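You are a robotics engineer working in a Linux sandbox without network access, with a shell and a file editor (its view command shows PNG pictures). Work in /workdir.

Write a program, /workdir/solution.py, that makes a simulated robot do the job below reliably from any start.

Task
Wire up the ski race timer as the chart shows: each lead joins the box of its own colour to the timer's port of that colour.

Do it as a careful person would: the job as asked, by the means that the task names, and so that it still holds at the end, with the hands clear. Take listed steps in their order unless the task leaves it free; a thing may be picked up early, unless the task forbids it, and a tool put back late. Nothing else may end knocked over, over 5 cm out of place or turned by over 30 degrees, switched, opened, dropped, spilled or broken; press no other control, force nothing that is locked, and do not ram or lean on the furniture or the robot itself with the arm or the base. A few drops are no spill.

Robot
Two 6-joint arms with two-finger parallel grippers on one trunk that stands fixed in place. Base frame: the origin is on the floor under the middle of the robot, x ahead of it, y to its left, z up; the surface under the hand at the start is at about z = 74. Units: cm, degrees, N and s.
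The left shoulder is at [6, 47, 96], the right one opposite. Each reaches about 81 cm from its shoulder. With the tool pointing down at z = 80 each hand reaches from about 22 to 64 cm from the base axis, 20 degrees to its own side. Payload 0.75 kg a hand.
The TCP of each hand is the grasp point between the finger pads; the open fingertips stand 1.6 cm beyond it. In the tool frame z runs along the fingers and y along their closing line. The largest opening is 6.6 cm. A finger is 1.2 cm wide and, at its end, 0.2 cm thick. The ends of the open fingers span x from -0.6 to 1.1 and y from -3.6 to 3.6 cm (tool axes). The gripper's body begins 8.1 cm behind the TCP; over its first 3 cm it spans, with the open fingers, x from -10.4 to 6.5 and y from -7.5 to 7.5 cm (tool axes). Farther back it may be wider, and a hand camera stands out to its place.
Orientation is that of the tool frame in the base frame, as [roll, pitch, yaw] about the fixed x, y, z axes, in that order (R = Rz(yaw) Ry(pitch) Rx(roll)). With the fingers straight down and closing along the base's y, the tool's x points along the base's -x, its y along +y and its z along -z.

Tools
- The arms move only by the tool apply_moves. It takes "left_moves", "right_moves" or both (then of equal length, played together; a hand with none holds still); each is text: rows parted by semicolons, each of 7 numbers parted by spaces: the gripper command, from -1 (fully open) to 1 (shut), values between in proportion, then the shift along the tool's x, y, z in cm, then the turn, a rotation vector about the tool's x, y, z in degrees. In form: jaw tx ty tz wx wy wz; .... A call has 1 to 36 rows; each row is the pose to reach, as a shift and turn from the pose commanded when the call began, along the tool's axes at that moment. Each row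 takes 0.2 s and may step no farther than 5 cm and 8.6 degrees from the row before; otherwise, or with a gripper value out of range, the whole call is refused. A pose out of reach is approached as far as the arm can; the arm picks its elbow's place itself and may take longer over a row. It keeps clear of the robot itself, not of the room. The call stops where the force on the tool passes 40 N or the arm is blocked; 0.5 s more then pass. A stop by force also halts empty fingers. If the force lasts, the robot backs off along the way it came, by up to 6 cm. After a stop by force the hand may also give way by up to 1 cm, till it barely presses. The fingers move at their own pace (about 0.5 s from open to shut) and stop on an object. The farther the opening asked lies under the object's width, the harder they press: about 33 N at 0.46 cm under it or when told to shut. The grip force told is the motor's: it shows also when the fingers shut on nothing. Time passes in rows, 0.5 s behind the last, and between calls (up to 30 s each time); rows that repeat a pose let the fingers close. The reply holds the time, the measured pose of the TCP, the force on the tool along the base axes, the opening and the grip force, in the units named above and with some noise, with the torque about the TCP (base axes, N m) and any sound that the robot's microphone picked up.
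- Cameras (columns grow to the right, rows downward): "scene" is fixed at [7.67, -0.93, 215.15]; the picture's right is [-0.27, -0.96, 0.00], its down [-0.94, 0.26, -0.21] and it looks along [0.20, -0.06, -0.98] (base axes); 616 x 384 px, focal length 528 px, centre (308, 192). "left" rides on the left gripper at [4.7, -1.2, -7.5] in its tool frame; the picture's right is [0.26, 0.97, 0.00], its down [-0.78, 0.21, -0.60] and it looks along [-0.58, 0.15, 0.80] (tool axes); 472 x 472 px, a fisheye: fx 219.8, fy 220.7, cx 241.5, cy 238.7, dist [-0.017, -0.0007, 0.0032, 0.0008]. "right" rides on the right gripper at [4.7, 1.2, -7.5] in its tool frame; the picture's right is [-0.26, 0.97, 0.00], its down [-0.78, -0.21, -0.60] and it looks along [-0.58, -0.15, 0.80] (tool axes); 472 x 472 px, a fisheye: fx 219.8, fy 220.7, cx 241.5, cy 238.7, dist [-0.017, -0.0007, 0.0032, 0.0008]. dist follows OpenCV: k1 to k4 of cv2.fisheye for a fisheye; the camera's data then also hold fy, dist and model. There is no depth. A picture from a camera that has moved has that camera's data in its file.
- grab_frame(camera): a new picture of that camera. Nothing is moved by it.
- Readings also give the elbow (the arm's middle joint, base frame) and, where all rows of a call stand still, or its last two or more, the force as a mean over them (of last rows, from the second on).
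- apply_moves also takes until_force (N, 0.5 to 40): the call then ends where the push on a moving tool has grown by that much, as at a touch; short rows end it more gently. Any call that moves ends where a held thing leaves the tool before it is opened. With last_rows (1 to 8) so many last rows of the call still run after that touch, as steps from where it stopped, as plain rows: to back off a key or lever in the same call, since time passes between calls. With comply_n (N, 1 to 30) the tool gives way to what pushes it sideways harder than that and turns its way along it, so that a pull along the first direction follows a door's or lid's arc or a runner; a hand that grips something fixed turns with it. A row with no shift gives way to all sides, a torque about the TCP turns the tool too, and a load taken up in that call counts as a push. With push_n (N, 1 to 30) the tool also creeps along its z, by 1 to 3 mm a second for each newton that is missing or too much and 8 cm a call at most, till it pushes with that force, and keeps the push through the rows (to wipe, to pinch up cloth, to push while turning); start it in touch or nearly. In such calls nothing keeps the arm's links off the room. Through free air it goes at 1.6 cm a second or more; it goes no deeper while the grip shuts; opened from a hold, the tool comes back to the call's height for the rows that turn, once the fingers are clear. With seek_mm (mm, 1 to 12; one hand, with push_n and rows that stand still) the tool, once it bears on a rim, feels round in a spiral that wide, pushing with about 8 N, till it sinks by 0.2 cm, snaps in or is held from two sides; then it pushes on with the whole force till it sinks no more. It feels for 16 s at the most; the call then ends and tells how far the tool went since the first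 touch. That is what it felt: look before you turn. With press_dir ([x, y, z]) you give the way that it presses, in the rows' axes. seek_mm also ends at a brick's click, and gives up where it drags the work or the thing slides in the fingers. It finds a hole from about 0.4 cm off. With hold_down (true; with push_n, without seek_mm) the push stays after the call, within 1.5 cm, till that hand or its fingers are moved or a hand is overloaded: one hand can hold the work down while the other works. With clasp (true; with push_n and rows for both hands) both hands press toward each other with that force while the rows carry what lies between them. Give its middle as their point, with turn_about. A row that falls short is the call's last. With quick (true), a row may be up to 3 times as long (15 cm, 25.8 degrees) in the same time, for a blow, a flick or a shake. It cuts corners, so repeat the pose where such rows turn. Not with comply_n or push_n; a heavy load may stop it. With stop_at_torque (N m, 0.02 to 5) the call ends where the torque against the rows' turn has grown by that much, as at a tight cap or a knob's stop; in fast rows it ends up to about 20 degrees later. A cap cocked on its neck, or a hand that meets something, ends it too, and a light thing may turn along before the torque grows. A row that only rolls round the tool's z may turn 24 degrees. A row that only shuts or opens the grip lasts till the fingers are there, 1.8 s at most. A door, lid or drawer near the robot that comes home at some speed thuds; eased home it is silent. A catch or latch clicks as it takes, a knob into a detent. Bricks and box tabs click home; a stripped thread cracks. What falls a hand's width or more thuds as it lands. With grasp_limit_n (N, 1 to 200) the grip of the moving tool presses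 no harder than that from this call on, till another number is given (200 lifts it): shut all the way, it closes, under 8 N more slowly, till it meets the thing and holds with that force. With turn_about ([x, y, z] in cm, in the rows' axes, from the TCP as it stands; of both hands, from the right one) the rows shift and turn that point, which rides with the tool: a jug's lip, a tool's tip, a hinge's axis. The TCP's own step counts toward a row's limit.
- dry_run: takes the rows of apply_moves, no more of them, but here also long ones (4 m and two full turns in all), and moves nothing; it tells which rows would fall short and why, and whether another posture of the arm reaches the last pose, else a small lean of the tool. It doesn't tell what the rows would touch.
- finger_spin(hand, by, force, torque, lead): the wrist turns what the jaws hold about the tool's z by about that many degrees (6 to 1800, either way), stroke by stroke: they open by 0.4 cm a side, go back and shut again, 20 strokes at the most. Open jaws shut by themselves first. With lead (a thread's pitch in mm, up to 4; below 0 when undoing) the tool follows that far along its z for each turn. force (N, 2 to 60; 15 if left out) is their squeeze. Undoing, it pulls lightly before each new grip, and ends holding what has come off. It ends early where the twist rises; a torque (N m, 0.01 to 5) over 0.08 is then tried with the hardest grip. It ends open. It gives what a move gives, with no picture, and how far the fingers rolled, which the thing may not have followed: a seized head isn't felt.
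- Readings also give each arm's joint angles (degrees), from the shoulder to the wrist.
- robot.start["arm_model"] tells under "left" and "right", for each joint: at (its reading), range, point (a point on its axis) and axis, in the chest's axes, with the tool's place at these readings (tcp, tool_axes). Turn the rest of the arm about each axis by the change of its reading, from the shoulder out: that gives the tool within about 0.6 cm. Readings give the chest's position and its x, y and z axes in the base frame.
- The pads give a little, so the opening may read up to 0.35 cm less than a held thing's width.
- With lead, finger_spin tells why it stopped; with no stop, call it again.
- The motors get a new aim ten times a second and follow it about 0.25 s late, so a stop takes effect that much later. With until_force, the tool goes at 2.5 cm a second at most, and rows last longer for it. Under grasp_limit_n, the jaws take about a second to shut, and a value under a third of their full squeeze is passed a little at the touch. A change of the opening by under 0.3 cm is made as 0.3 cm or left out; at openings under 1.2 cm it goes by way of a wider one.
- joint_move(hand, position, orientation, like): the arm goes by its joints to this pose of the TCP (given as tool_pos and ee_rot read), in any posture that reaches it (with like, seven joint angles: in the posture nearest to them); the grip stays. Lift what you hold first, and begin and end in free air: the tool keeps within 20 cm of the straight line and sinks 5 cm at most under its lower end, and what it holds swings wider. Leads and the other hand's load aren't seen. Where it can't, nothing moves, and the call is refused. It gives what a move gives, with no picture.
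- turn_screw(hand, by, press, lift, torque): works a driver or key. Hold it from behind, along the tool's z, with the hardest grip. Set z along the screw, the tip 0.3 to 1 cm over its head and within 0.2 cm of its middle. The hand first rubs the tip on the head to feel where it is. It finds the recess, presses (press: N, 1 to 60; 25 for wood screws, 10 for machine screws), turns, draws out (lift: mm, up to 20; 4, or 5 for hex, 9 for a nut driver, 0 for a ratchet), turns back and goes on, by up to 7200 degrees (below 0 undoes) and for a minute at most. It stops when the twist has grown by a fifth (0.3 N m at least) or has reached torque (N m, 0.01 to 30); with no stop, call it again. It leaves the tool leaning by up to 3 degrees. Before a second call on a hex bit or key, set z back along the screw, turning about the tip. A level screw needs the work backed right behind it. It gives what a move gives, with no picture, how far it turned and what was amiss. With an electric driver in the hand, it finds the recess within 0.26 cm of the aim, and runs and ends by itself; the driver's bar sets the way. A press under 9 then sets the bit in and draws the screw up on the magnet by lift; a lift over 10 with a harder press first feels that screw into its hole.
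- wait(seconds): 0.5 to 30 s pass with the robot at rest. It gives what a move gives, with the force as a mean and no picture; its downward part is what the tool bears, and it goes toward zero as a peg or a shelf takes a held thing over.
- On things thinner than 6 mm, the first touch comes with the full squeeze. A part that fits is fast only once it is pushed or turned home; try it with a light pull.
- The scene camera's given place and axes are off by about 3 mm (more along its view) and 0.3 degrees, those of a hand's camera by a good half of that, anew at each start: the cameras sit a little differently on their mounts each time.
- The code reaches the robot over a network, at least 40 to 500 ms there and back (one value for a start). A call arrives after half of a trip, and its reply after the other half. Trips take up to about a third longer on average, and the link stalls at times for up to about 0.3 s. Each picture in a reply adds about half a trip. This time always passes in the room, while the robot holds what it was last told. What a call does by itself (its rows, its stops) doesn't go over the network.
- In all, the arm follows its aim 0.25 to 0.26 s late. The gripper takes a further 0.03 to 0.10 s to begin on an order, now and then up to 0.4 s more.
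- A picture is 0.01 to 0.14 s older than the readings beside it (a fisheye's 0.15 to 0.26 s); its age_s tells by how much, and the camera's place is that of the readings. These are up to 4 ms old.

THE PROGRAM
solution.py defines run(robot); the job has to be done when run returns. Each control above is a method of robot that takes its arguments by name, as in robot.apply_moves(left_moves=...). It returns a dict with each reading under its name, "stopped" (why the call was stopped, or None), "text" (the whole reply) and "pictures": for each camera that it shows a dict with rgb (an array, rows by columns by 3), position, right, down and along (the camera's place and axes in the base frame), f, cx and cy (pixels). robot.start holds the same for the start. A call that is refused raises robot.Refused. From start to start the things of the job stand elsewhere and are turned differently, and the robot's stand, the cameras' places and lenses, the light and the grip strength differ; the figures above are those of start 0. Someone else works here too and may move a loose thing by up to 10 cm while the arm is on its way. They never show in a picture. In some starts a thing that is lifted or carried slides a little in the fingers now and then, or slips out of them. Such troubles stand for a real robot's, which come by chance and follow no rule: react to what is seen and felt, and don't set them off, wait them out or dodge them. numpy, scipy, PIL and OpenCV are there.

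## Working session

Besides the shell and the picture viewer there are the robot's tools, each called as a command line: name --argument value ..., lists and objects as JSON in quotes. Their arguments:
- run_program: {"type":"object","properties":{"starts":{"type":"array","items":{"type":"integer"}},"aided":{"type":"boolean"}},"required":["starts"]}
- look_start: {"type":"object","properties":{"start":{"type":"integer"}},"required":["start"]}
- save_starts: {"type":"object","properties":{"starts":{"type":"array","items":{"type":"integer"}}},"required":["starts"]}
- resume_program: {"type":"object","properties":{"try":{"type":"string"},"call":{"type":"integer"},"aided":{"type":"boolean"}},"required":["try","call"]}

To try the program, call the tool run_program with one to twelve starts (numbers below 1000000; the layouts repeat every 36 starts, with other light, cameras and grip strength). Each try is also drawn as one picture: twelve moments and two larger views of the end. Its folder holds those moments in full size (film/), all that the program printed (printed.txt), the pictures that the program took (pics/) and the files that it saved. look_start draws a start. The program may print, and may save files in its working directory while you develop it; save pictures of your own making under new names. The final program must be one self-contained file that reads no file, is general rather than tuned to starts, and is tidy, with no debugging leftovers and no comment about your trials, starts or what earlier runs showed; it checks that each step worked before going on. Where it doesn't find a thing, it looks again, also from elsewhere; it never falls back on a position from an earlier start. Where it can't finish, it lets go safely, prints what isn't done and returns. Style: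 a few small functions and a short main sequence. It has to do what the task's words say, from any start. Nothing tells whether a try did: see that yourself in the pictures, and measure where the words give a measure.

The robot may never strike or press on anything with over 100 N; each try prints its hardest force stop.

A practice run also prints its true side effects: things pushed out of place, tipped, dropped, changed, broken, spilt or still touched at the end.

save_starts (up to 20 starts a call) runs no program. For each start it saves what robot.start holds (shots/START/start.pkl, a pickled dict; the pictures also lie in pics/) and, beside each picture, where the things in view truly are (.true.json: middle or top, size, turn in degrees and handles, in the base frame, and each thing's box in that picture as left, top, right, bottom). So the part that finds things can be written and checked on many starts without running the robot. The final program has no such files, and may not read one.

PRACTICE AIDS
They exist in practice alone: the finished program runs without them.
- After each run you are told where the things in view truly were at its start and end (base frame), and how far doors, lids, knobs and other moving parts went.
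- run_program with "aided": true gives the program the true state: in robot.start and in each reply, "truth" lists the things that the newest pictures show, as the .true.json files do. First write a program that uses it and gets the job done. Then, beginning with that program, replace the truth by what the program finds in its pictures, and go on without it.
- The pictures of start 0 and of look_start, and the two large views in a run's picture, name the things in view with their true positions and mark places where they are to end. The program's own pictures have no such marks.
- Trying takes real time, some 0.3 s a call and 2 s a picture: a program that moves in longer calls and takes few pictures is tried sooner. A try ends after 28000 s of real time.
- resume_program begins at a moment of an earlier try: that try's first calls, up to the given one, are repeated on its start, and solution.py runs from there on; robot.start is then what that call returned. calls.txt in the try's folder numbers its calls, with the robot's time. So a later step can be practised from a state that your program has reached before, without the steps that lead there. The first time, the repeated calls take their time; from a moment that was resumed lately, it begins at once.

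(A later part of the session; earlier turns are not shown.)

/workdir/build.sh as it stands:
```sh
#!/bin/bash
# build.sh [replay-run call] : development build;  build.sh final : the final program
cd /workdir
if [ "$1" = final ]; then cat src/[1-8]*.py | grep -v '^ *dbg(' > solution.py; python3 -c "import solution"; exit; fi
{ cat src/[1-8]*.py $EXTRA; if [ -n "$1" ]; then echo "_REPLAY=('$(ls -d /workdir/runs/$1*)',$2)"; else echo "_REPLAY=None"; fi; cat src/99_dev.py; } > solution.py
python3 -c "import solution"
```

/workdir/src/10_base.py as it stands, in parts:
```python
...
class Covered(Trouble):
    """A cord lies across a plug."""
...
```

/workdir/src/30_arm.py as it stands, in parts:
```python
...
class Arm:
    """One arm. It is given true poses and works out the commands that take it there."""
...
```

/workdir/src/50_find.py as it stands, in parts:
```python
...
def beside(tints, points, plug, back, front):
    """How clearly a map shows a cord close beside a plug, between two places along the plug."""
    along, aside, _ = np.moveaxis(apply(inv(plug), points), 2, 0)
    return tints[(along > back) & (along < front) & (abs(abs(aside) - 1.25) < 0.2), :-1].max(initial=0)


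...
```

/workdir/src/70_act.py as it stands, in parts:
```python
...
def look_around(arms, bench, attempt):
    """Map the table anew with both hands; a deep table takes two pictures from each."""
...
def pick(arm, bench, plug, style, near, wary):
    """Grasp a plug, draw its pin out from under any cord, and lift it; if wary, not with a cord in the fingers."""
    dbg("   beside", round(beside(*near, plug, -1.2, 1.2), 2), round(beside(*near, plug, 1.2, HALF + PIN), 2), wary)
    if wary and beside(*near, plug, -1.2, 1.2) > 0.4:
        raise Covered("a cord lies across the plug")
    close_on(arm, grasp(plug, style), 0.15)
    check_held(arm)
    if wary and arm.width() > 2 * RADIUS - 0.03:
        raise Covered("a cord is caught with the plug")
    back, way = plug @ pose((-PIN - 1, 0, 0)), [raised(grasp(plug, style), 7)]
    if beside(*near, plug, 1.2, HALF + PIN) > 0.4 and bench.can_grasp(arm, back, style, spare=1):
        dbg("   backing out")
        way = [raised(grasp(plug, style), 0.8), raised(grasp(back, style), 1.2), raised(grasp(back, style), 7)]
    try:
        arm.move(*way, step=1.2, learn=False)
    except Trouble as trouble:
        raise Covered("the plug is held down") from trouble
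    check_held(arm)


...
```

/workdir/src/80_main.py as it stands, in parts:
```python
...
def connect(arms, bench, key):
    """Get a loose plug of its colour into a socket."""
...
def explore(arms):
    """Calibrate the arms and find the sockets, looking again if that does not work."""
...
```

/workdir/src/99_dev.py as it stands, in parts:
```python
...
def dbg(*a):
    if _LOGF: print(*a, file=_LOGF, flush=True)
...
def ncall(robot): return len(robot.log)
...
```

View /workdir/v/b.png

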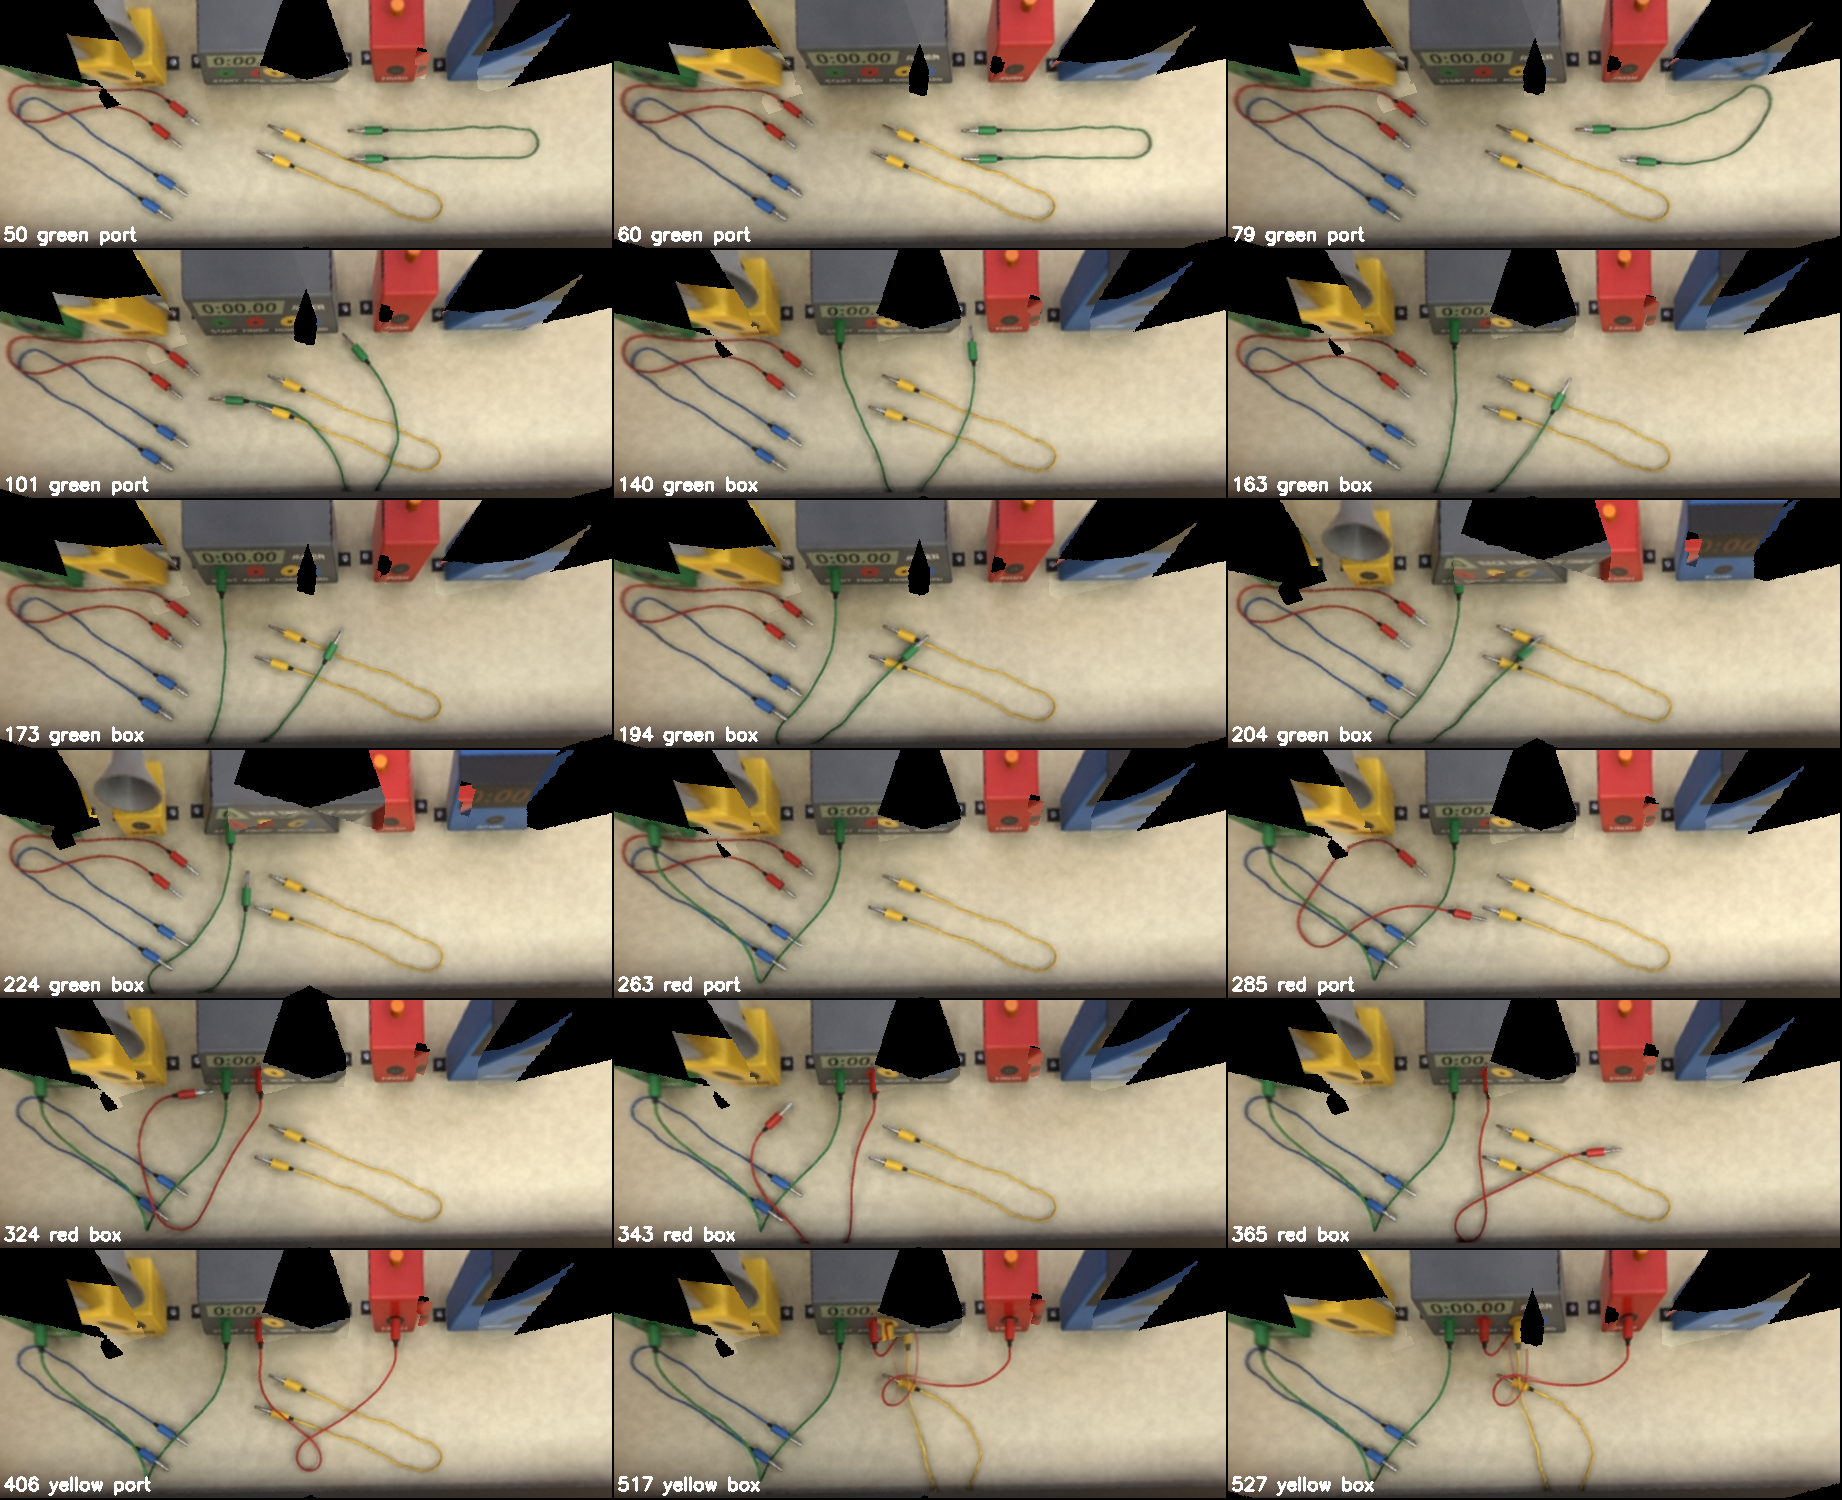

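View /workdir/v/a.png

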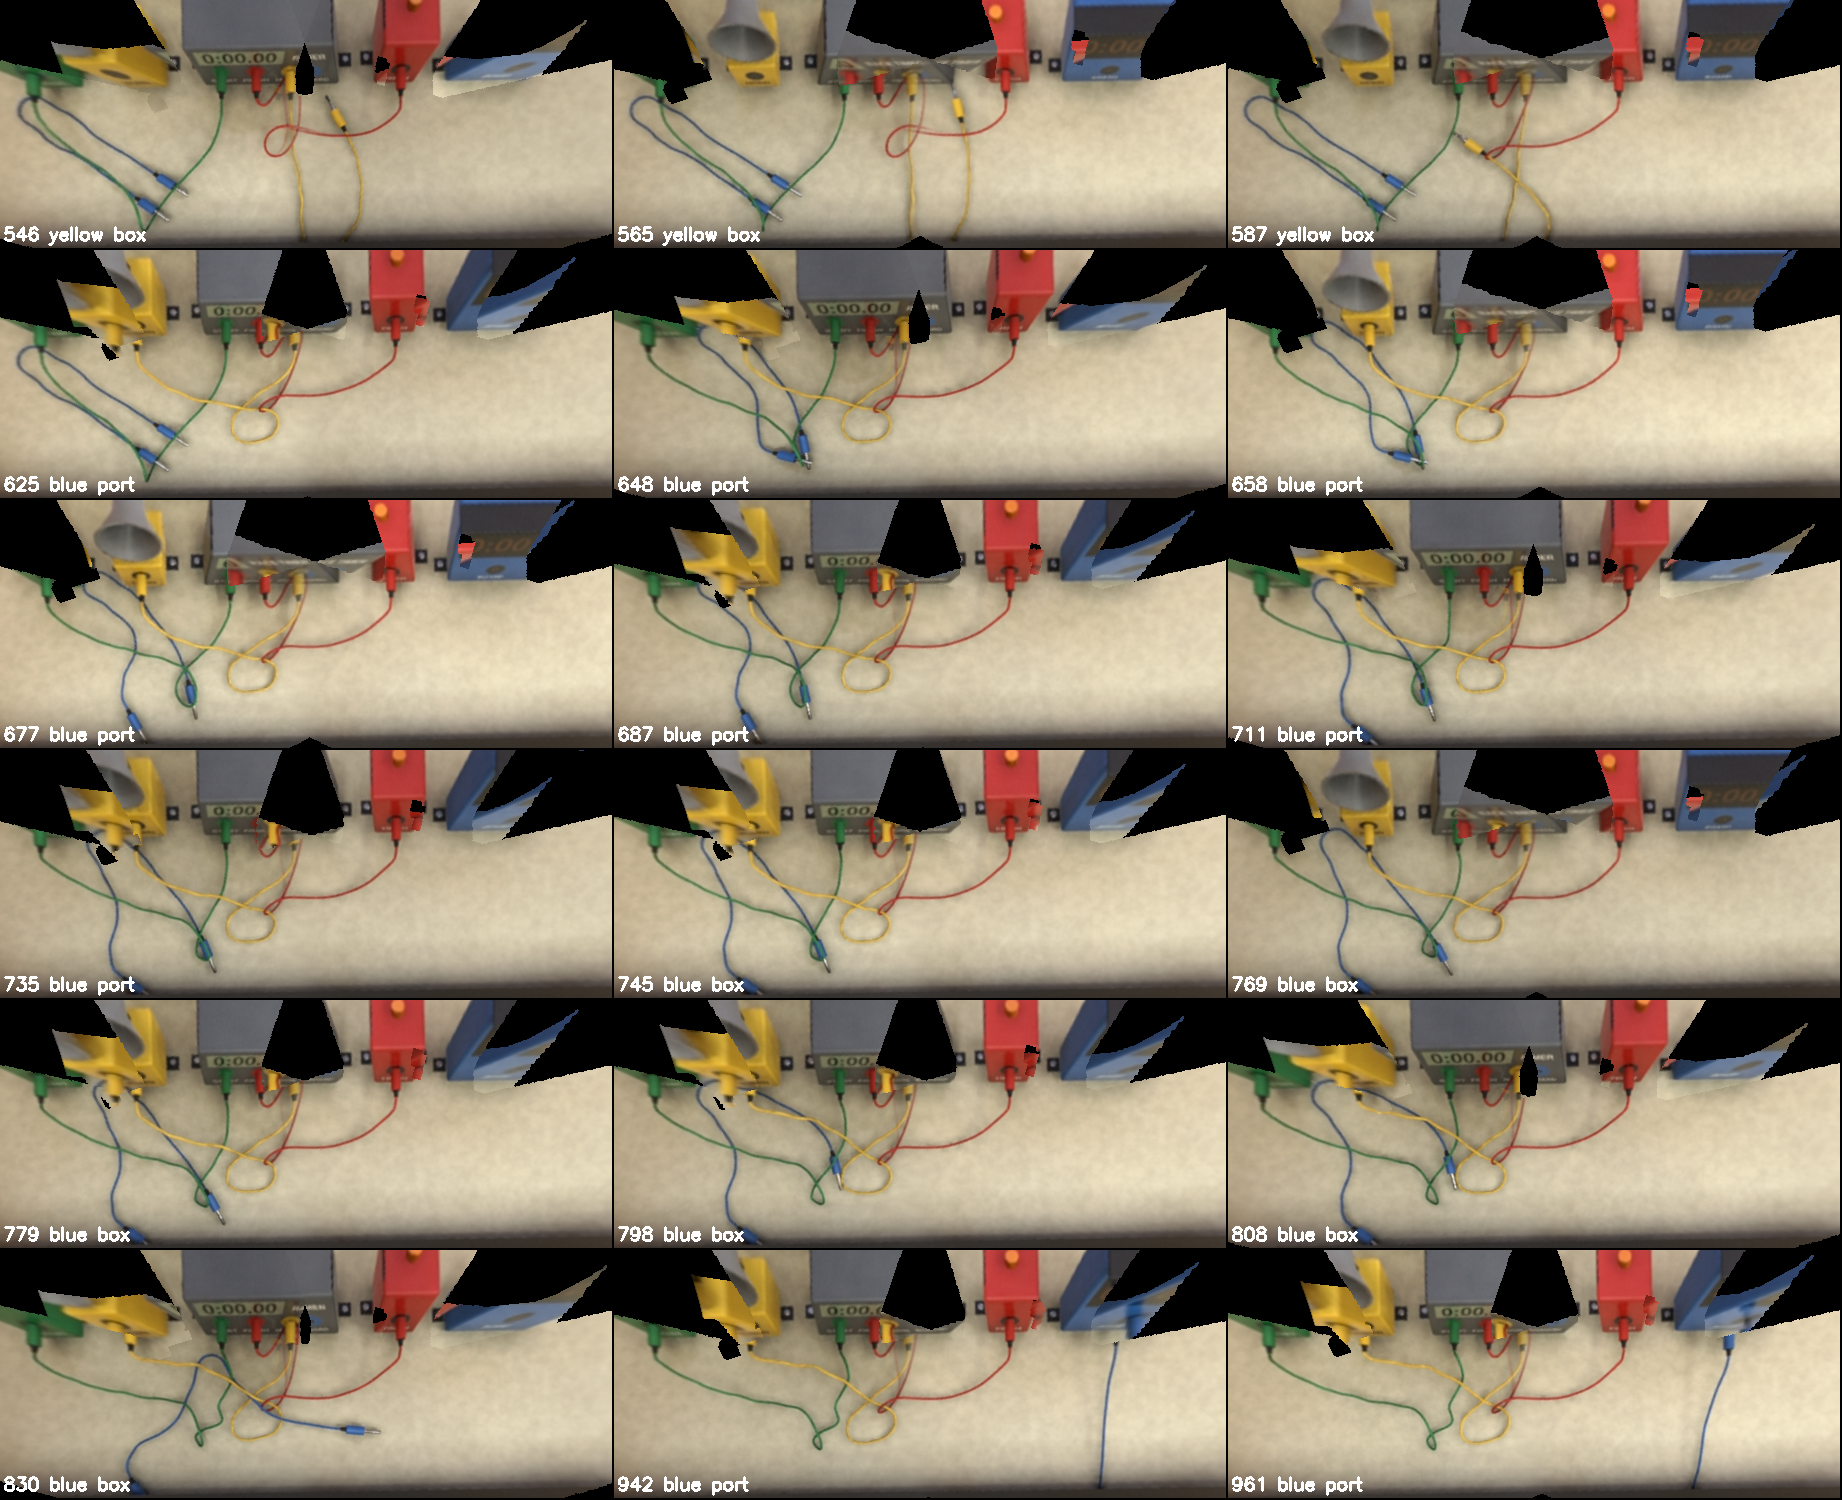

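```bash
cd /workdir; which gcc cc g++ clang tcc; cat > w12.py <<'E'
import re,glob,collections
rows=[]
for f in sorted(glob.glob('runs/029_*/dbg.txt')):
    for blk in open(f).read().split('\n## ')[1:]:
        m=re.search(r'beside ([\d.]+) ([\d.]+) (\w+)',blk)
        if not m: continue
        w=re.search(r'width ([\d.]+) (\d+)',blk);t=re.search(r'TROUBLE (.*) \d+',blk)
        rows.append((f[14:16],float(m[1]),float(m[2]),m[3],float(w[1]) if w else None,w[2] if w else '', 'back' if 'backing' in blk else '',t[1] if t else 'ok'))
print(len(rows), collections.Counter(r[-1] for r in rows))
for r in rows:
    if (r[1]>0.4 and r[3]=='False') or (r[-1] not in('ok','a cord lies across the plug')): print(*r)
print('backing',collections.Counter(r[-1] for r in rows if r[6]))
E
python3 w12.py; for f in runs/027_*/dbg.txt; do grep TROUBLE $f | sed 's/ [0-9]*$//' | sort | uniq -c | tr '\n' ';' | tr -s ' '; echo; done
```

```text
266 Counter({'ok': 190, 'a cord lies across the plug': 60, 'the plug lies badly in the hand': 4, 'the left arm did not get to its goal': 4, 'the right arm did not get to its goal': 3, 'the right hand holds no plug': 2, 'a cord is caught with the plug': 1, 'there is no plug in the yellow port': 1, 'the plug is held down': 1})
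18 0.99 1.0 False 1.33 399 back ok
18 1.0 0.86 False 1.36 623 back ok
19 0.03 0.05 True 1.35 204  the plug lies badly in the hand
19 0.06 1.0 True 1.35 767 back the right arm did not get to its goal
19 0.06 0.0 True 1.35 983  the right arm did not get to its goal
20 0.06 0.05 True 1.35 89  the plug lies badly in the hand
20 0.02 0.37 True 1.53 363  a cord is caught with the plug
21 0.82 0.55 False 1.34 460  ok
21 0.39 0.99 False 0.0 546  the right hand holds no plug
23 0.99 0.69 False 1.15 666 back ok
23 0.79 0.13 False 1.34 794  ok
23 0.13 0.08 True 1.34 817  the right arm did not get to its goal
24 1.0 1.0 False 1.33 898 back ok
26 0.09 0.05 True 0.0 125  the right hand holds no plug
26 0.05 0.84 True 1.34 773  the plug lies badly in the hand
27 0.08 0.47 True 1.33 472 back there is no plug in the yellow port
27 0.04 0.07 True 1.33 509  the plug lies badly in the hand
29 0.04 0.02 True 1.34 555  the plug is held down
29 0.17 0.85 True 1.33 634 back the left arm did not get to its goal
29 1.0 1.0 False 1.33 697  the left arm did not get to its goal
29 1.0 0.78 False 1.34 720 back the left arm did not get to its goal
29 1.0 0.86 False 1.34 754 back the left arm did not get to its goal
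29 1.0 0.52 False 1.34 817 back ok
backing Counter({'ok': 31, 'the left arm did not get to its goal': 3, 'the right arm did not get to its goal': 1, 'there is no plug in the yellow port': 1})


 2 TROUBLE the left arm cannot reach a pose; 1 TROUBLE the left arm did not get to its goal; 6 TROUBLE there is no plug in the green box;

 1 TROUBLE the right arm did not get to its goal;
 2 TROUBLE the left arm did not get to its goal;
 1 TROUBLE the left hand holds no plug; 1 TROUBLE the plug lies badly in the hand;
 1 TROUBLE the plug lies badly in the hand;
 1 TROUBLE the blue cord is not where it was seen; 1 TROUBLE the left arm did not get to its goal;
 3 TROUBLE the left arm did not get to its goal; 1 TROUBLE the plug lies badly in the hand;
 1 TROUBLE the left arm did not get to its goal; 2 TROUBLE the right arm did not get to its goal;
 2 TROUBLE the blue plug is not where it was seen; 1 TROUBLE the right arm did not get to its goal;which: no gcc in (/usr/local/sbin:/usr/local/bin:/usr/sbin:/usr/bin:/sbin:/bin)
which: no cc in (/usr/local/sbin:/usr/local/bin:/usr/sbin:/usr/bin:/sbin:/bin)
which: no g++ in (/usr/local/sbin:/usr/local/bin:/usr/sbin:/usr/bin:/sbin:/bin)
which: no clang in (/usr/local/sbin:/usr/local/bin:/usr/sbin:/usr/bin:/sbin:/bin)
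which: no tcc in (/usr/local/sbin:/usr/local/bin:/usr/sbin:/usr/bin:/sbin:/bin)
```

```bash
cd /workdir; grep -h -B1 'lies badly' runs/029_*/dbg.txt runs/027_*/dbg.txt | grep measure | cut -c1-150; for s in 19 23; do grep -B7 'did not get to its goal' runs/029_start$s/dbg.txt | cut -c1-190; done; grep -h 'real time' runs/029_*/dbg.txt | tr '\n' ';'; grep -B14 'there is no plug in' runs/029_start27/dbg.txt | cut -c1-170
```

```text
  measure 207 0.45 held [-0.19  0.09  0.01] [  0.11 -23.29   0.53] socket [ 0.    0.04 -0.1 ] q [ 53.77  39.84  79.35 -20.85  51.32  64.85]
  measure 92 0.4 held [-0.38 -0.01 -0.33] [ -0.04 -16.6   -0.25] socket [ 0.   -0.03 -0.02] q [54.59 46.73 68.09 -7.09 42.23 64.14]
  measure 776 0.42 held [-0.09 -0.03 -0.69] [ 0.03 -2.    1.45] socket [ 0.    0.01 -0.01] q [ 46.97  32.6   92.17 -16.29  44.93  61.83]
  measure 512 0.42 held [-0.14  0.06  0.3 ] [  0.04 -19.44   0.22] socket [ 0.    0.1  -0.02] q [ 65.86  38.3   81.71 -20.95  54.21  79.77]
  measure 605 0.24 held [-0.83  0.1  -0.15] [ -0.06 -13.52  -0.5 ] socket [0.   0.07 0.09] q [ 57.51  34.18  90.35 -21.41  47.26  64.89]
  measure 142 0.39 held [-0.3  0.1  0. ] [  0.15 -31.11   0.54] socket [ 0.    0.19 -0.08] q [ 26.79   9.63 133.35 -29.48  27.68  57.25]
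  measure 561 0.36 held [ 1.12 -0.08 -0.02] [-0.05 -2.86 -1.91] socket [ 0.    0.14 -0.13] q [ 35.01  12.66 129.77 -30.83  30.09  63.75]
   descend 2.4 [ 0.01  0.3  -0.11]
   descend 1.7 [-0.05  0.14 -0.02]
   down [ 0.09  0.26 -0.02] [0.1, 1.4, 2.7]
   relaxed [0.13 0.21 0.  ] [-0.9, -2.4, 0.6]
   width 1.35 767
   backing out
  call 769 apply_moves stopped: stopped in row 15 (right hand): the force on the tool passed its limit at 47 N (the readings are from after the stop); the commanded pose is now the measured 
  TROUBLE the right arm did not get to its goal 776
--
   descend 3.5 [-0.07  0.26 -0.05]
   descend 2.4 [ 0.14 -0.26  0.02]
   descend 1.7 [-0.2   0.04 -0.04]
   down [-0.14  0.13  0.  ] [1.3, 0.7, 5.1]
   relaxed [-0.14  0.12  0.01] [0.3, 0.4, 1.2]
   width 1.35 983
  call 985 apply_moves stopped: stopped in row 12 (right hand): the force on the tool passed its limit at 53 N (the readings are from after the stop); the commanded pose is now the measured 
  TROUBLE the right arm did not get to its goal 992
   descend 1.7 [0.03 0.35 0.09]
   descend 1.6 [0.01 0.3  0.03]
   descend 1.5 [ 0.04  0.29 -0.01]
   down [-0.01  0.18 -0.24] [-4.9, -11.8, 14.7]
   relaxed [-0.    0.19 -0.25] [-0.6, -1.5, 5.8]
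   width 0.22 775
  call 776 apply_moves stopped: stopped in row 11 (right hand): the force on the tool passed its limit at 40 N (the readings are from after the stop); the commanded pose is now the measured 
  TROUBLE the right arm did not get to its goal 779
--
   descend 2.4 [ 0.03 -0.07 -0.05]
   descend 1.7 [-0.44 -0.07 -0.19]
   descend 1.6 [0.23 0.06 0.04]
   down [-0.2  -0.01 -0.16] [-3.4, -9.2, 5.2]
   relaxed [-0.21 -0.02 -0.15] [-0.4, 0.3, 2.9]
   width 1.34 817
  call 819 apply_moves stopped: stopped in row 15 (right hand): the force on the tool passed its limit at 46 N (the readings are from after the stop); the commanded pose is now the measured 
  TROUBLE the right arm did not get to its goal 826
real time 2706 calls 913;real time 3359 calls 1107;real time 3715 calls 1270;real time 8962 calls 1319;real time 4400 calls 748;real time 3006 calls 896;real time 2910 calls 982;real time 2040 calls 724;real time 2757 calls 931;real time 2959 calls 871;real time 2206 calls 738;real time 5410 calls 1408;   near -3.5 [-3.6  -0.03  1.21]
   near -2.2 [-2.03 -0.01  0.93]
   near -1.4 [-1.47 -0.02  0.42]
   near -0.9 [-0.93  0.14  0.33]
   near -0.5 [-0.43 -0.03  0.15]
   trail 480 [-0.25 -1.85 -1.71 -0.32  0.3  -0.68] [ 0.06 -0.37 -0.2  -0.04  0.76  0.15]
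   touch -0.15 [-0.12  0.14  0.1 ] [-4.9, -10.5, 1.2]
   touch 0.2 [0.27 0.09 0.27] [-4.3, -8.8, 1.2]
   touch 0.5 [ 0.56 -0.    0.2 ] [-5.2, -8.7, 1.8]
   sweep 484 0.15 [0.82 0.07 0.12] [-6.3, -1.4, 3.2]
   push 485 8 [ 1.77 -0.94 -1.07] [-1.18  0.48 -1.08] [-6.5, -3.6, -1.0] 1.33 None
   push 486 9 [ 3.17 -1.25 -0.55] [-0.71 -0.03 -1.36] [-5.3, -4.6, 1.4] 1.33 None
   push 487 10 [ 3.74 -0.55 -0.25] [-0.42  0.34 -0.8 ] [-14.7, -9.1, 1.5] 1.33 None
  seated 492 0.21 4.66 [ 0.16 -0.06 -0.01] [ 0.   -0.32  0.59]
  TROUBLE there is no plug in the yellow port 494
```

```bash
cd /workdir; python3 - <<'E'
p='src/70_act.py'; s=open(p).read()
s=s.replace('''    if wary and beside(*near, plug, -1.2, 1.2) > 0.4:
        raise Covered("a cord lies across the plug")
''','')
open(p,'w').write(s)
E
cat > exp.py <<'E'

def run(robot):
    arms = [Arm(robot, "left"), Arm(robot, "right")]
    keys = [("yellow","port"),("blue","port"),("blue","box"),("yellow","box"),("green","port"),("green","box"),("red","port"),("red","box")]
    bench = explore(arms)
    dbg("cal", arms[0].error, arms[1].error, "height", bench.height)
    for key in keys:
        if ncall(robot) < 1000: connect(arms, bench, key)
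    look_around(arms, bench, 0)
    dbg("##", ("end", "end"), ncall(robot), "")
    print("undone", [key for key in keys if not bench.filled.get(key)])
E
EXTRA=exp.py ./build.sh
```

```text
(no output)
```

run_program --starts '[18,19,20,21,22,23,24,25,26,27,28,29]' --aided true

```text
start 18: the program ran to its end; ended at 1755 s after 840 calls; force stops 9, the hardest at 40 N; side effects: none; picture: runs/030_start18/film.png
truly, at the start (base frame, cm): green lead middle [44.7, -33.9, 74.3]; green jack plug middle [40.5, -18.3, 74.7], turned 21.0 degrees; green jack plug middle [45.1, -16.6, 74.7], turned 21.0 degrees; red lead middle [43.4, 18.5, 74.3]; red jack plug middle [37.4, 3.4, 74.7], turned 154.0 degrees; red jack plug middle [41.7, 1.3, 74.7], turned -26.0 degrees; yellow lead middle [24.5, -26.8, 74.3]; yellow jack plug middle [25.6, -9.8, 74.7], turned 168.0 degrees; yellow jack plug middle [30.3, -10.8, 74.7], turned 168.0 degrees; blue lead middle [27.7, 23.8, 74.3]; blue jack plug middle [26.0, 6.8, 74.7], turned 2.0 degrees; blue jack plug middle [30.8, 7.0, 74.7], turned 2.0 degrees; wiring chart middle [74.3, 1.3, 87.3], turned -83.0 degrees
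truly, at the end (base frame, cm): green lead middle [45.0, 13.1, 78.6]; green jack plug middle [48.5, 7.8, 78.5], turned -72.0 degrees; green jack plug middle [48.5, 36.0, 78.5], turned -89.0 degrees; red lead middle [32.8, -9.8, 75.7]; red jack plug middle [48.5, -21.0, 78.5], turned -91.0 degrees; red jack plug middle [48.2, 2.6, 78.5], turned 89.0 degrees; yellow lead middle [38.2, 3.6, 75.7]; yellow jack plug middle [48.4, -2.6, 78.5], turned 87.0 degrees; yellow jack plug middle [48.5, 21.5, 78.5], turned 88.0 degrees; blue lead middle [43.0, -14.7, 78.3]; blue jack plug middle [48.4, -7.8, 78.5], turned 92.0 degrees; blue jack plug middle [48.5, -37.0, 78.5], turned -92.0 degrees
undone []

start 19: the program ran to its end; ended at 1290 s after 695 calls; force stops 3, the hardest at 40 N; side effects: none; picture: runs/030_start19/film.png
truly, at the start (base frame, cm): green lead middle [37.4, -40.2, 74.3]; green jack plug middle [42.8, -24.1, 74.7], turned -26.0 degrees; green jack plug middle [47.1, -26.2, 74.7], turned -26.0 degrees; red lead middle [49.2, 5.6, 74.3]; red jack plug middle [42.8, -9.2, 74.7], turned 152.0 degrees; red jack plug middle [47.1, -11.5, 74.7], turned -28.0 degrees; yellow lead middle [28.7, -27.4, 74.2]; yellow jack plug middle [30.1, -10.4, 74.7], turned -14.0 degrees; yellow jack plug middle [34.8, -11.5, 74.7], turned -14.0 degrees; blue lead middle [37.3, 23.2, 74.3]; blue jack plug middle [34.3, 6.5, 74.7], turned -2.0 degrees; blue jack plug middle [39.1, 6.3, 74.7], turned -2.0 degrees
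truly, at the end (base frame, cm): green lead middle [40.8, 11.8, 75.8]; green jack plug middle [53.1, -2.2, 78.5], turned -87.0 degrees; green jack plug middle [53.4, 26.0, 78.5], turned 90.0 degrees; red lead middle [41.2, -16.4, 76.1]; red jack plug middle [53.5, -31.0, 78.5], turned -91.0 degrees; red jack plug middle [53.4, -7.4, 78.5], turned 90.0 degrees; yellow lead middle [49.7, -1.5, 76.7]; yellow jack plug middle [53.5, -12.6, 78.5], turned -89.0 degrees; yellow jack plug middle [53.5, 11.5, 78.5], turned -89.0 degrees; blue lead middle [40.9, -32.2, 75.7]; blue jack plug middle [53.4, -17.8, 78.5], turned -90.0 degrees; blue jack plug middle [53.4, -47.0, 78.5], turned 90.0 degrees
undone []

start 20: the program ran to its end; ended at 1798 s after 822 calls; force stops 6, the hardest at 40 N; side effects: none; picture: runs/030_start20/film.png
truly, at the start (base frame, cm): green lead middle [41.5, -33.1, 74.3]; green jack plug middle [42.8, -16.1, 74.7], turned -13.0 degrees; green jack plug middle [47.6, -17.2, 74.7], turned -13.0 degrees; red lead middle [50.0, 27.2, 74.3]; red jack plug middle [45.9, 10.7, 74.7], turned 174.0 degrees; red jack plug middle [50.7, 10.2, 74.7], turned -6.0 degrees; yellow lead middle [27.0, -36.1, 73.4]; yellow jack plug middle [28.8, -19.2, 74.7], turned -18.0 degrees; yellow jack plug middle [33.5, -20.7, 74.7], turned -18.0 degrees; blue lead middle [41.3, 14.8, 74.3]; blue jack plug middle [43.3, 1.4, 74.7], turned -23.0 degrees; blue jack plug middle [47.7, -0.5, 74.7], turned -23.0 degrees
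truly, at the end (base frame, cm): green lead middle [45.2, 8.8, 77.3]; green jack plug middle [53.5, 2.8, 78.5], turned 89.0 degrees; green jack plug middle [53.5, 31.0, 78.5], turned -89.0 degrees; red lead middle [43.2, -10.2, 76.3]; red jack plug middle [53.5, -2.4, 78.5], turned 95.0 degrees; red jack plug middle [53.5, -26.0, 78.5], turned -89.0 degrees; yellow lead middle [42.6, 2.2, 75.7]; yellow jack plug middle [53.4, -7.6, 78.5], turned -90.0 degrees; yellow jack plug middle [53.2, 16.5, 78.5], turned 89.0 degrees; blue lead middle [41.5, -27.3, 75.7]; blue jack plug middle [53.5, -12.8, 78.5], turned 91.0 degrees; blue jack plug middle [53.5, -42.0, 78.5], turned 90.0 degrees
undone []

start 21: the program ran to its end; ended at 1187 s after 662 calls; force stops 6, the hardest at 40 N; side effects: none; picture: runs/030_start21/film.png
truly, at the start (base frame, cm): green lead middle [41.1, -24.7, 74.4]; green jack plug middle [43.6, -8.0, 74.7], turned -17.0 degrees; green jack plug middle [48.3, -9.1, 74.7], turned -17.0 degrees; red lead middle [37.4, 25.3, 74.5]; red jack plug middle [40.1, 8.6, 74.7], turned -168.0 degrees; red jack plug middle [44.7, 10.0, 74.7], turned -166.0 degrees; yellow lead middle [33.4, -32.5, 74.3]; yellow jack plug middle [33.9, -14.9, 74.7], turned 171.0 degrees; yellow jack plug middle [38.3, -16.8, 74.7], turned 170.0 degrees; blue lead middle [35.1, 29.2, 74.3]; blue jack plug middle [30.9, 12.7, 74.7], turned 174.0 degrees; blue jack plug middle [35.7, 12.3, 74.7], turned 1.0 degrees
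truly, at the end (base frame, cm): green lead middle [41.2, 11.5, 78.7]; green jack plug middle [53.4, 31.0, 78.5], turned -89.0 degrees; green jack plug middle [53.5, 2.8, 78.5], turned 90.0 degrees; red lead middle [39.0, -10.1, 76.3]; red jack plug middle [53.5, -26.0, 78.5], turned -91.0 degrees; red jack plug middle [53.5, -2.4, 78.5], turned 95.0 degrees; yellow lead middle [41.0, 4.7, 77.4]; yellow jack plug middle [53.5, -7.6, 78.5], turned 88.0 degrees; yellow jack plug middle [53.5, 16.5, 78.5], turned -89.0 degrees; blue lead middle [39.9, -26.9, 76.6]; blue jack plug middle [53.5, -12.8, 78.5], turned -90.0 degrees; blue jack plug middle [53.5, -42.0, 78.5], turned 90.0 degrees
undone []

start 22: the program ran to its end; ended at 1106 s after 512 calls; force stops 1, the hardest at 40 N; side effects: none; picture: runs/030_start22/film.png
truly, at the start (base frame, cm): green lead middle [42.5, -19.2, 74.3]; green jack plug middle [39.4, -3.2, 74.7], turned 14.0 degrees; green jack plug middle [44.1, -2.0, 74.7], turned 14.0 degrees; red lead middle [44.9, 27.5, 74.3]; red jack plug middle [38.1, 13.4, 74.7], turned 144.0 degrees; red jack plug middle [42.1, 10.5, 74.7], turned -36.0 degrees; yellow lead middle [32.3, -36.8, 74.3]; yellow jack plug middle [28.8, -20.1, 74.7], turned -176.0 degrees; yellow jack plug middle [33.6, -19.8, 74.7], turned -176.0 degrees; blue lead middle [31.4, 15.5, 74.3]; blue jack plug middle [28.6, -1.3, 74.7], turned -2.0 degrees; blue jack plug middle [33.4, -1.4, 74.7], turned -2.0 degrees
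truly, at the end (base frame, cm): green lead middle [35.4, 22.0, 77.3]; green jack plug middle [48.5, 36.0, 78.5], turned -90.0 degrees; green jack plug middle [48.5, 7.8, 78.5], turned 88.0 degrees; red lead middle [42.9, -9.5, 78.6]; red jack plug middle [48.4, -21.0, 78.5], turned -89.0 degrees; red jack plug middle [48.5, 2.6, 78.5], turned 78.0 degrees; yellow lead middle [39.3, 4.8, 77.2]; yellow jack plug middle [48.5, -2.6, 78.5], turned -88.0 degrees; yellow jack plug middle [48.5, 21.5, 78.5], turned -89.0 degrees; blue lead middle [34.6, -21.5, 76.2]; blue jack plug middle [48.5, -7.8, 78.5], turned 92.0 degrees; blue jack plug middle [48.5, -37.0, 78.5], turned -92.0 degrees
undone []

start 23: the program ran to its end; ended at 1129 s after 559 calls; force stops 5, the hardest at 53 N; side effects: none; picture: runs/030_start23/film.png
truly, at the start (base frame, cm): green lead middle [38.6, -25.5, 74.3]; green jack plug middle [35.5, -8.8, 74.7], turned 2.0 degrees; green jack plug middle [40.3, -8.6, 74.7], turned 2.0 degrees; red lead middle [39.4, 32.4, 74.3]; red jack plug middle [38.9, 15.4, 74.7], turned 5.0 degrees; red jack plug middle [43.5, 15.8, 74.7], turned 6.0 degrees; yellow lead middle [32.3, -16.6, 74.3]; yellow jack plug middle [30.5, -1.8, 74.7], turned -154.0 degrees; yellow jack plug middle [34.8, 0.3, 74.7], turned -154.0 degrees; blue lead middle [32.7, 30.6, 74.3]; blue jack plug middle [26.4, 14.8, 74.7], turned -14.0 degrees; blue jack plug middle [31.1, 13.6, 74.7], turned -14.0 degrees
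truly, at the end (base frame, cm): green lead middle [40.5, 13.9, 77.2]; green jack plug middle [48.5, 7.8, 78.5], turned 89.0 degrees; green jack plug middle [48.5, 36.0, 78.5], turned 90.0 degrees; red lead middle [35.8, -10.7, 76.2]; red jack plug middle [48.4, 2.6, 78.5], turned 90.0 degrees; red jack plug middle [48.5, -21.0, 78.5], turned 88.0 degrees; yellow lead middle [38.0, 5.8, 75.8]; yellow jack plug middle [48.4, -2.6, 78.5], turned 89.0 degrees; yellow jack plug middle [48.5, 21.5, 78.5], turned 89.0 degrees; blue lead middle [37.0, -21.3, 75.8]; blue jack plug middle [48.5, -7.8, 78.5], turned 91.0 degrees; blue jack plug middle [48.5, -37.0, 78.5], turned 90.0 degrees
undone []

start 24: the program ran to its end; ended at 1673 s after 819 calls; force stops 1, the hardest at 40 N; side effects: none; picture: runs/030_start24/film.png
truly, at the start (base frame, cm): green lead middle [48.9, -42.8, 74.3]; green jack plug middle [44.4, -27.2, 74.7], turned 21.0 degrees; green jack plug middle [49.0, -25.4, 74.7], turned 21.0 degrees; red lead middle [44.6, 15.7, 74.4]; red jack plug middle [44.4, -1.2, 74.7], turned -169.0 degrees; red jack plug middle [49.2, -0.7, 74.8], turned 4.0 degrees; yellow lead middle [36.8, -33.2, 74.3]; yellow jack plug middle [38.2, -16.2, 74.7], turned 167.0 degrees; yellow jack plug middle [42.8, -17.2, 74.7], turned 167.0 degrees; blue lead middle [44.6, 9.7, 74.3]; blue jack plug middle [32.3, -2.3, 74.7], turned 141.0 degrees; blue jack plug middle [36.2, -5.1, 74.7], turned 144.0 degrees
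truly, at the end (base frame, cm): green lead middle [44.1, 4.1, 77.4]; green jack plug middle [53.4, -2.2, 78.5], turned -89.0 degrees; green jack plug middle [53.5, 26.0, 78.5], turned -89.0 degrees; red lead middle [41.8, -14.5, 76.5]; red jack plug middle [53.5, -31.0, 78.5], turned -91.0 degrees; red jack plug middle [53.5, -7.4, 78.5], turned -92.0 degrees; yellow lead middle [39.6, -0.6, 75.5]; yellow jack plug middle [53.4, -12.6, 78.5], turned 85.0 degrees; yellow jack plug middle [53.5, 11.5, 78.5], turned -88.0 degrees; blue lead middle [44.5, -25.5, 77.4]; blue jack plug middle [53.5, -17.8, 78.5], turned -132.0 degrees; blue jack plug middle [53.5, -47.0, 78.5], turned 90.0 degrees
undone []

start 25: the program ran to its end; ended at 1745 s after 855 calls; force stops 3, the hardest at 45 N; side effects: none; picture: runs/030_start25/film.png
truly, at the start (base frame, cm): green lead middle [42.7, -21.8, 74.3]; green jack plug middle [46.4, -5.2, 74.7], turned -21.0 degrees; green jack plug middle [51.0, -6.9, 74.7], turned -21.0 degrees; red lead middle [41.6, 35.9, 74.3]; red jack plug middle [42.3, 18.9, 74.7], turned -169.0 degrees; red jack plug middle [47.1, 19.8, 74.7], turned 11.0 degrees; yellow lead middle [27.6, -19.5, 73.7]; yellow jack plug middle [31.6, -3.0, 74.7], turned -24.0 degrees; yellow jack plug middle [36.0, -4.9, 74.7], turned -24.0 degrees; blue lead middle [27.0, 22.2, 73.0]; blue jack plug middle [33.1, 6.5, 74.7], turned -147.0 degrees; blue jack plug middle [37.2, 9.1, 74.7], turned -147.0 degrees
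truly, at the end (base frame, cm): green lead middle [45.4, 23.6, 78.1]; green jack plug middle [53.5, 17.8, 78.5], turned -88.0 degrees; green jack plug middle [53.5, 46.0, 78.5], turned 90.0 degrees; red lead middle [45.4, 2.4, 78.0]; red jack plug middle [53.5, -11.0, 78.5], turned -90.0 degrees; red jack plug middle [53.5, 12.6, 78.5], turned -90.0 degrees; yellow lead middle [40.3, 18.8, 76.6]; yellow jack plug middle [53.4, 7.4, 78.5], turned -90.0 degrees; yellow jack plug middle [53.5, 31.5, 78.5], turned -87.0 degrees; blue lead middle [45.7, -4.3, 77.6]; blue jack plug middle [53.5, 2.2, 78.5], turned -91.0 degrees; blue jack plug middle [53.4, -27.0, 78.5], turned -91.0 degrees
undone []

start 26: the program ran to its end; ended at 1763 s after 778 calls; force stops 12, the hardest at 40 N; side effects: none; picture: runs/030_start26/film.png
truly, at the start (base frame, cm): green lead middle [46.6, -24.9, 74.3]; green jack plug middle [42.9, -8.3, 74.7], turned 4.0 degrees; green jack plug middle [47.8, -7.9, 74.7], turned 4.0 degrees; red lead middle [34.7, 20.9, 74.4]; red jack plug middle [41.2, 6.0, 74.7], turned -143.0 degrees; red jack plug middle [45.9, 7.4, 74.7], turned -149.0 degrees; yellow lead middle [41.6, -38.9, 74.3]; yellow jack plug middle [38.4, -22.1, 74.7], turned -177.0 degrees; yellow jack plug middle [43.1, -21.9, 74.7], turned -179.0 degrees; blue lead middle [34.1, 27.4, 74.3]; blue jack plug middle [28.8, 11.3, 74.7], turned -1.0 degrees; blue jack plug middle [33.8, 10.6, 74.8], turned -167.0 degrees
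truly, at the end (base frame, cm): green lead middle [42.8, 10.1, 76.8]; green jack plug middle [53.3, 2.8, 78.5], turned 90.0 degrees; green jack plug middle [53.5, 31.0, 78.5], turned -89.0 degrees; red lead middle [39.7, -11.9, 76.2]; red jack plug middle [53.5, -2.4, 78.5], turned 91.0 degrees; red jack plug middle [53.5, -26.0, 78.5], turned -91.0 degrees; yellow lead middle [41.5, 0.9, 75.8]; yellow jack plug middle [53.5, -7.6, 78.5], turned -89.0 degrees; yellow jack plug middle [53.4, 16.5, 78.5], turned -90.0 degrees; blue lead middle [43.4, -21.5, 76.5]; blue jack plug middle [53.4, -12.8, 78.5], turned -90.0 degrees; blue jack plug middle [53.4, -42.0, 78.5], turned 90.0 degrees
undone []

start 27: the program ran to its end; ended at 1404 s after 600 calls; force stops 0; side effects: none; picture: runs/030_start27/film.png
truly, at the start (base frame, cm): green lead middle [32.8, -27.7, 74.3]; green jack plug middle [31.5, -10.6, 74.7], turned -3.0 degrees; green jack plug middle [36.5, -11.1, 74.7], turned -180.0 degrees; red lead middle [38.6, 33.5, 74.3]; red jack plug middle [35.7, 16.7, 74.7], turned 178.0 degrees; red jack plug middle [40.6, 16.6, 74.7], turned -1.0 degrees; yellow lead middle [37.6, -16.5, 74.3]; yellow jack plug middle [33.9, -0.4, 74.7], turned 177.0 degrees; yellow jack plug middle [38.5, 0.8, 74.7], turned -175.0 degrees; blue lead middle [26.0, 26.3, 74.3]; blue jack plug middle [24.4, 9.3, 74.7], turned 3.0 degrees; blue jack plug middle [29.2, 9.6, 74.7], turned 3.0 degrees
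truly, at the end (base frame, cm): green lead middle [30.3, 26.6, 76.1]; green jack plug middle [43.5, 12.8, 78.5], turned -89.0 degrees; green jack plug middle [43.5, 41.0, 78.5], turned 90.0 degrees; red lead middle [34.2, 22.0, 75.4]; red jack plug middle [43.5, 7.6, 78.5], turned -89.0 degrees; red jack plug middle [43.3, 13.4, 74.7], turned 0.0 degrees; yellow lead middle [28.3, 12.6, 75.7]; yellow jack plug middle [43.5, 26.5, 78.5], turned -89.0 degrees; yellow jack plug middle [43.5, 2.4, 78.5], turned -89.0 degrees; blue lead middle [31.0, -17.5, 75.8]; blue jack plug middle [43.5, -2.8, 78.5], turned 92.0 degrees; blue jack plug middle [43.5, -32.0, 78.5], turned 90.0 degrees
undone [('red', 'box')]

start 28: the program ran to its end; ended at 1086 s after 532 calls; force stops 0; side effects: none; picture: runs/030_start28/film.png
truly, at the start (base frame, cm): green lead middle [36.5, -24.7, 74.3]; green jack plug middle [38.7, -7.8, 74.7], turned -16.0 degrees; green jack plug middle [43.3, -9.1, 74.7], turned -16.0 degrees; red lead middle [40.1, 27.7, 74.4]; red jack plug middle [38.8, 9.6, 74.7], turned 0.0 degrees; red jack plug middle [42.9, 12.4, 74.7], turned -8.0 degrees; yellow lead middle [26.6, -17.7, 74.3]; yellow jack plug middle [25.5, -0.7, 74.7], turned 175.0 degrees; yellow jack plug middle [30.3, -1.1, 74.7], turned 175.0 degrees; blue lead middle [33.6, 29.6, 74.3]; blue jack plug middle [27.2, 13.8, 74.7], turned -16.0 degrees; blue jack plug middle [31.8, 12.7, 74.7], turned -10.0 degrees
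truly, at the end (base frame, cm): green lead middle [38.5, 17.6, 76.6]; green jack plug middle [48.5, 36.0, 78.5], turned 90.0 degrees; green jack plug middle [48.2, 7.8, 78.5], turned 90.0 degrees; red lead middle [38.5, -3.1, 76.5]; red jack plug middle [48.4, 2.6, 78.5], turned 91.0 degrees; red jack plug middle [48.5, -21.0, 78.5], turned -87.0 degrees; yellow lead middle [34.6, 9.6, 75.6]; yellow jack plug middle [48.5, -2.6, 78.5], turned 89.0 degrees; yellow jack plug middle [48.5, 21.5, 78.5], turned 89.0 degrees; blue lead middle [35.8, -22.6, 75.7]; blue jack plug middle [48.5, -7.8, 78.5], turned 91.0 degrees; blue jack plug middle [48.5, -37.0, 78.5], turned 90.0 degrees
undone []

start 29: the program ran to its end; ended at 1135 s after 616 calls; force stops 2, the hardest at 42 N; side effects: none; picture: runs/030_start29/film.png
truly, at the start (base frame, cm): green lead middle [33.3, -28.1, 74.3]; green jack plug middle [30.9, -11.2, 74.7], turned 0.0 degrees; green jack plug middle [35.7, -11.2, 74.7], turned 0.0 degrees; red lead middle [41.4, 37.1, 74.6]; red jack plug middle [35.5, 23.2, 74.7], turned -38.0 degrees; red jack plug middle [39.2, 20.2, 74.7], turned -39.0 degrees; yellow lead middle [26.4, -11.9, 74.3]; yellow jack plug middle [31.0, 4.5, 74.7], turned 156.0 degrees; yellow jack plug middle [35.4, 2.6, 74.7], turned 156.0 degrees; blue lead middle [34.3, 37.8, 74.3]; blue jack plug middle [22.9, 25.1, 74.7], turned -34.0 degrees; blue jack plug middle [26.9, 22.4, 74.7], turned -34.0 degrees
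truly, at the end (base frame, cm): green lead middle [30.2, 26.9, 75.9]; green jack plug middle [43.5, 12.8, 78.5], turned -84.0 degrees; green jack plug middle [43.5, 41.0, 78.5], turned 90.0 degrees; red lead middle [30.4, -2.1, 75.7]; red jack plug middle [43.4, 7.6, 78.5], turned -91.0 degrees; red jack plug middle [43.5, -16.0, 78.5], turned 90.0 degrees; yellow lead middle [30.0, 13.9, 75.4]; yellow jack plug middle [43.5, 2.4, 78.5], turned 89.0 degrees; yellow jack plug middle [43.5, 26.5, 78.5], turned -89.0 degrees; blue lead middle [30.8, -17.3, 75.9]; blue jack plug middle [43.5, -2.8, 78.5], turned -91.0 degrees; blue jack plug middle [43.4, -32.0, 78.5], turned 91.0 degrees
undone []
```

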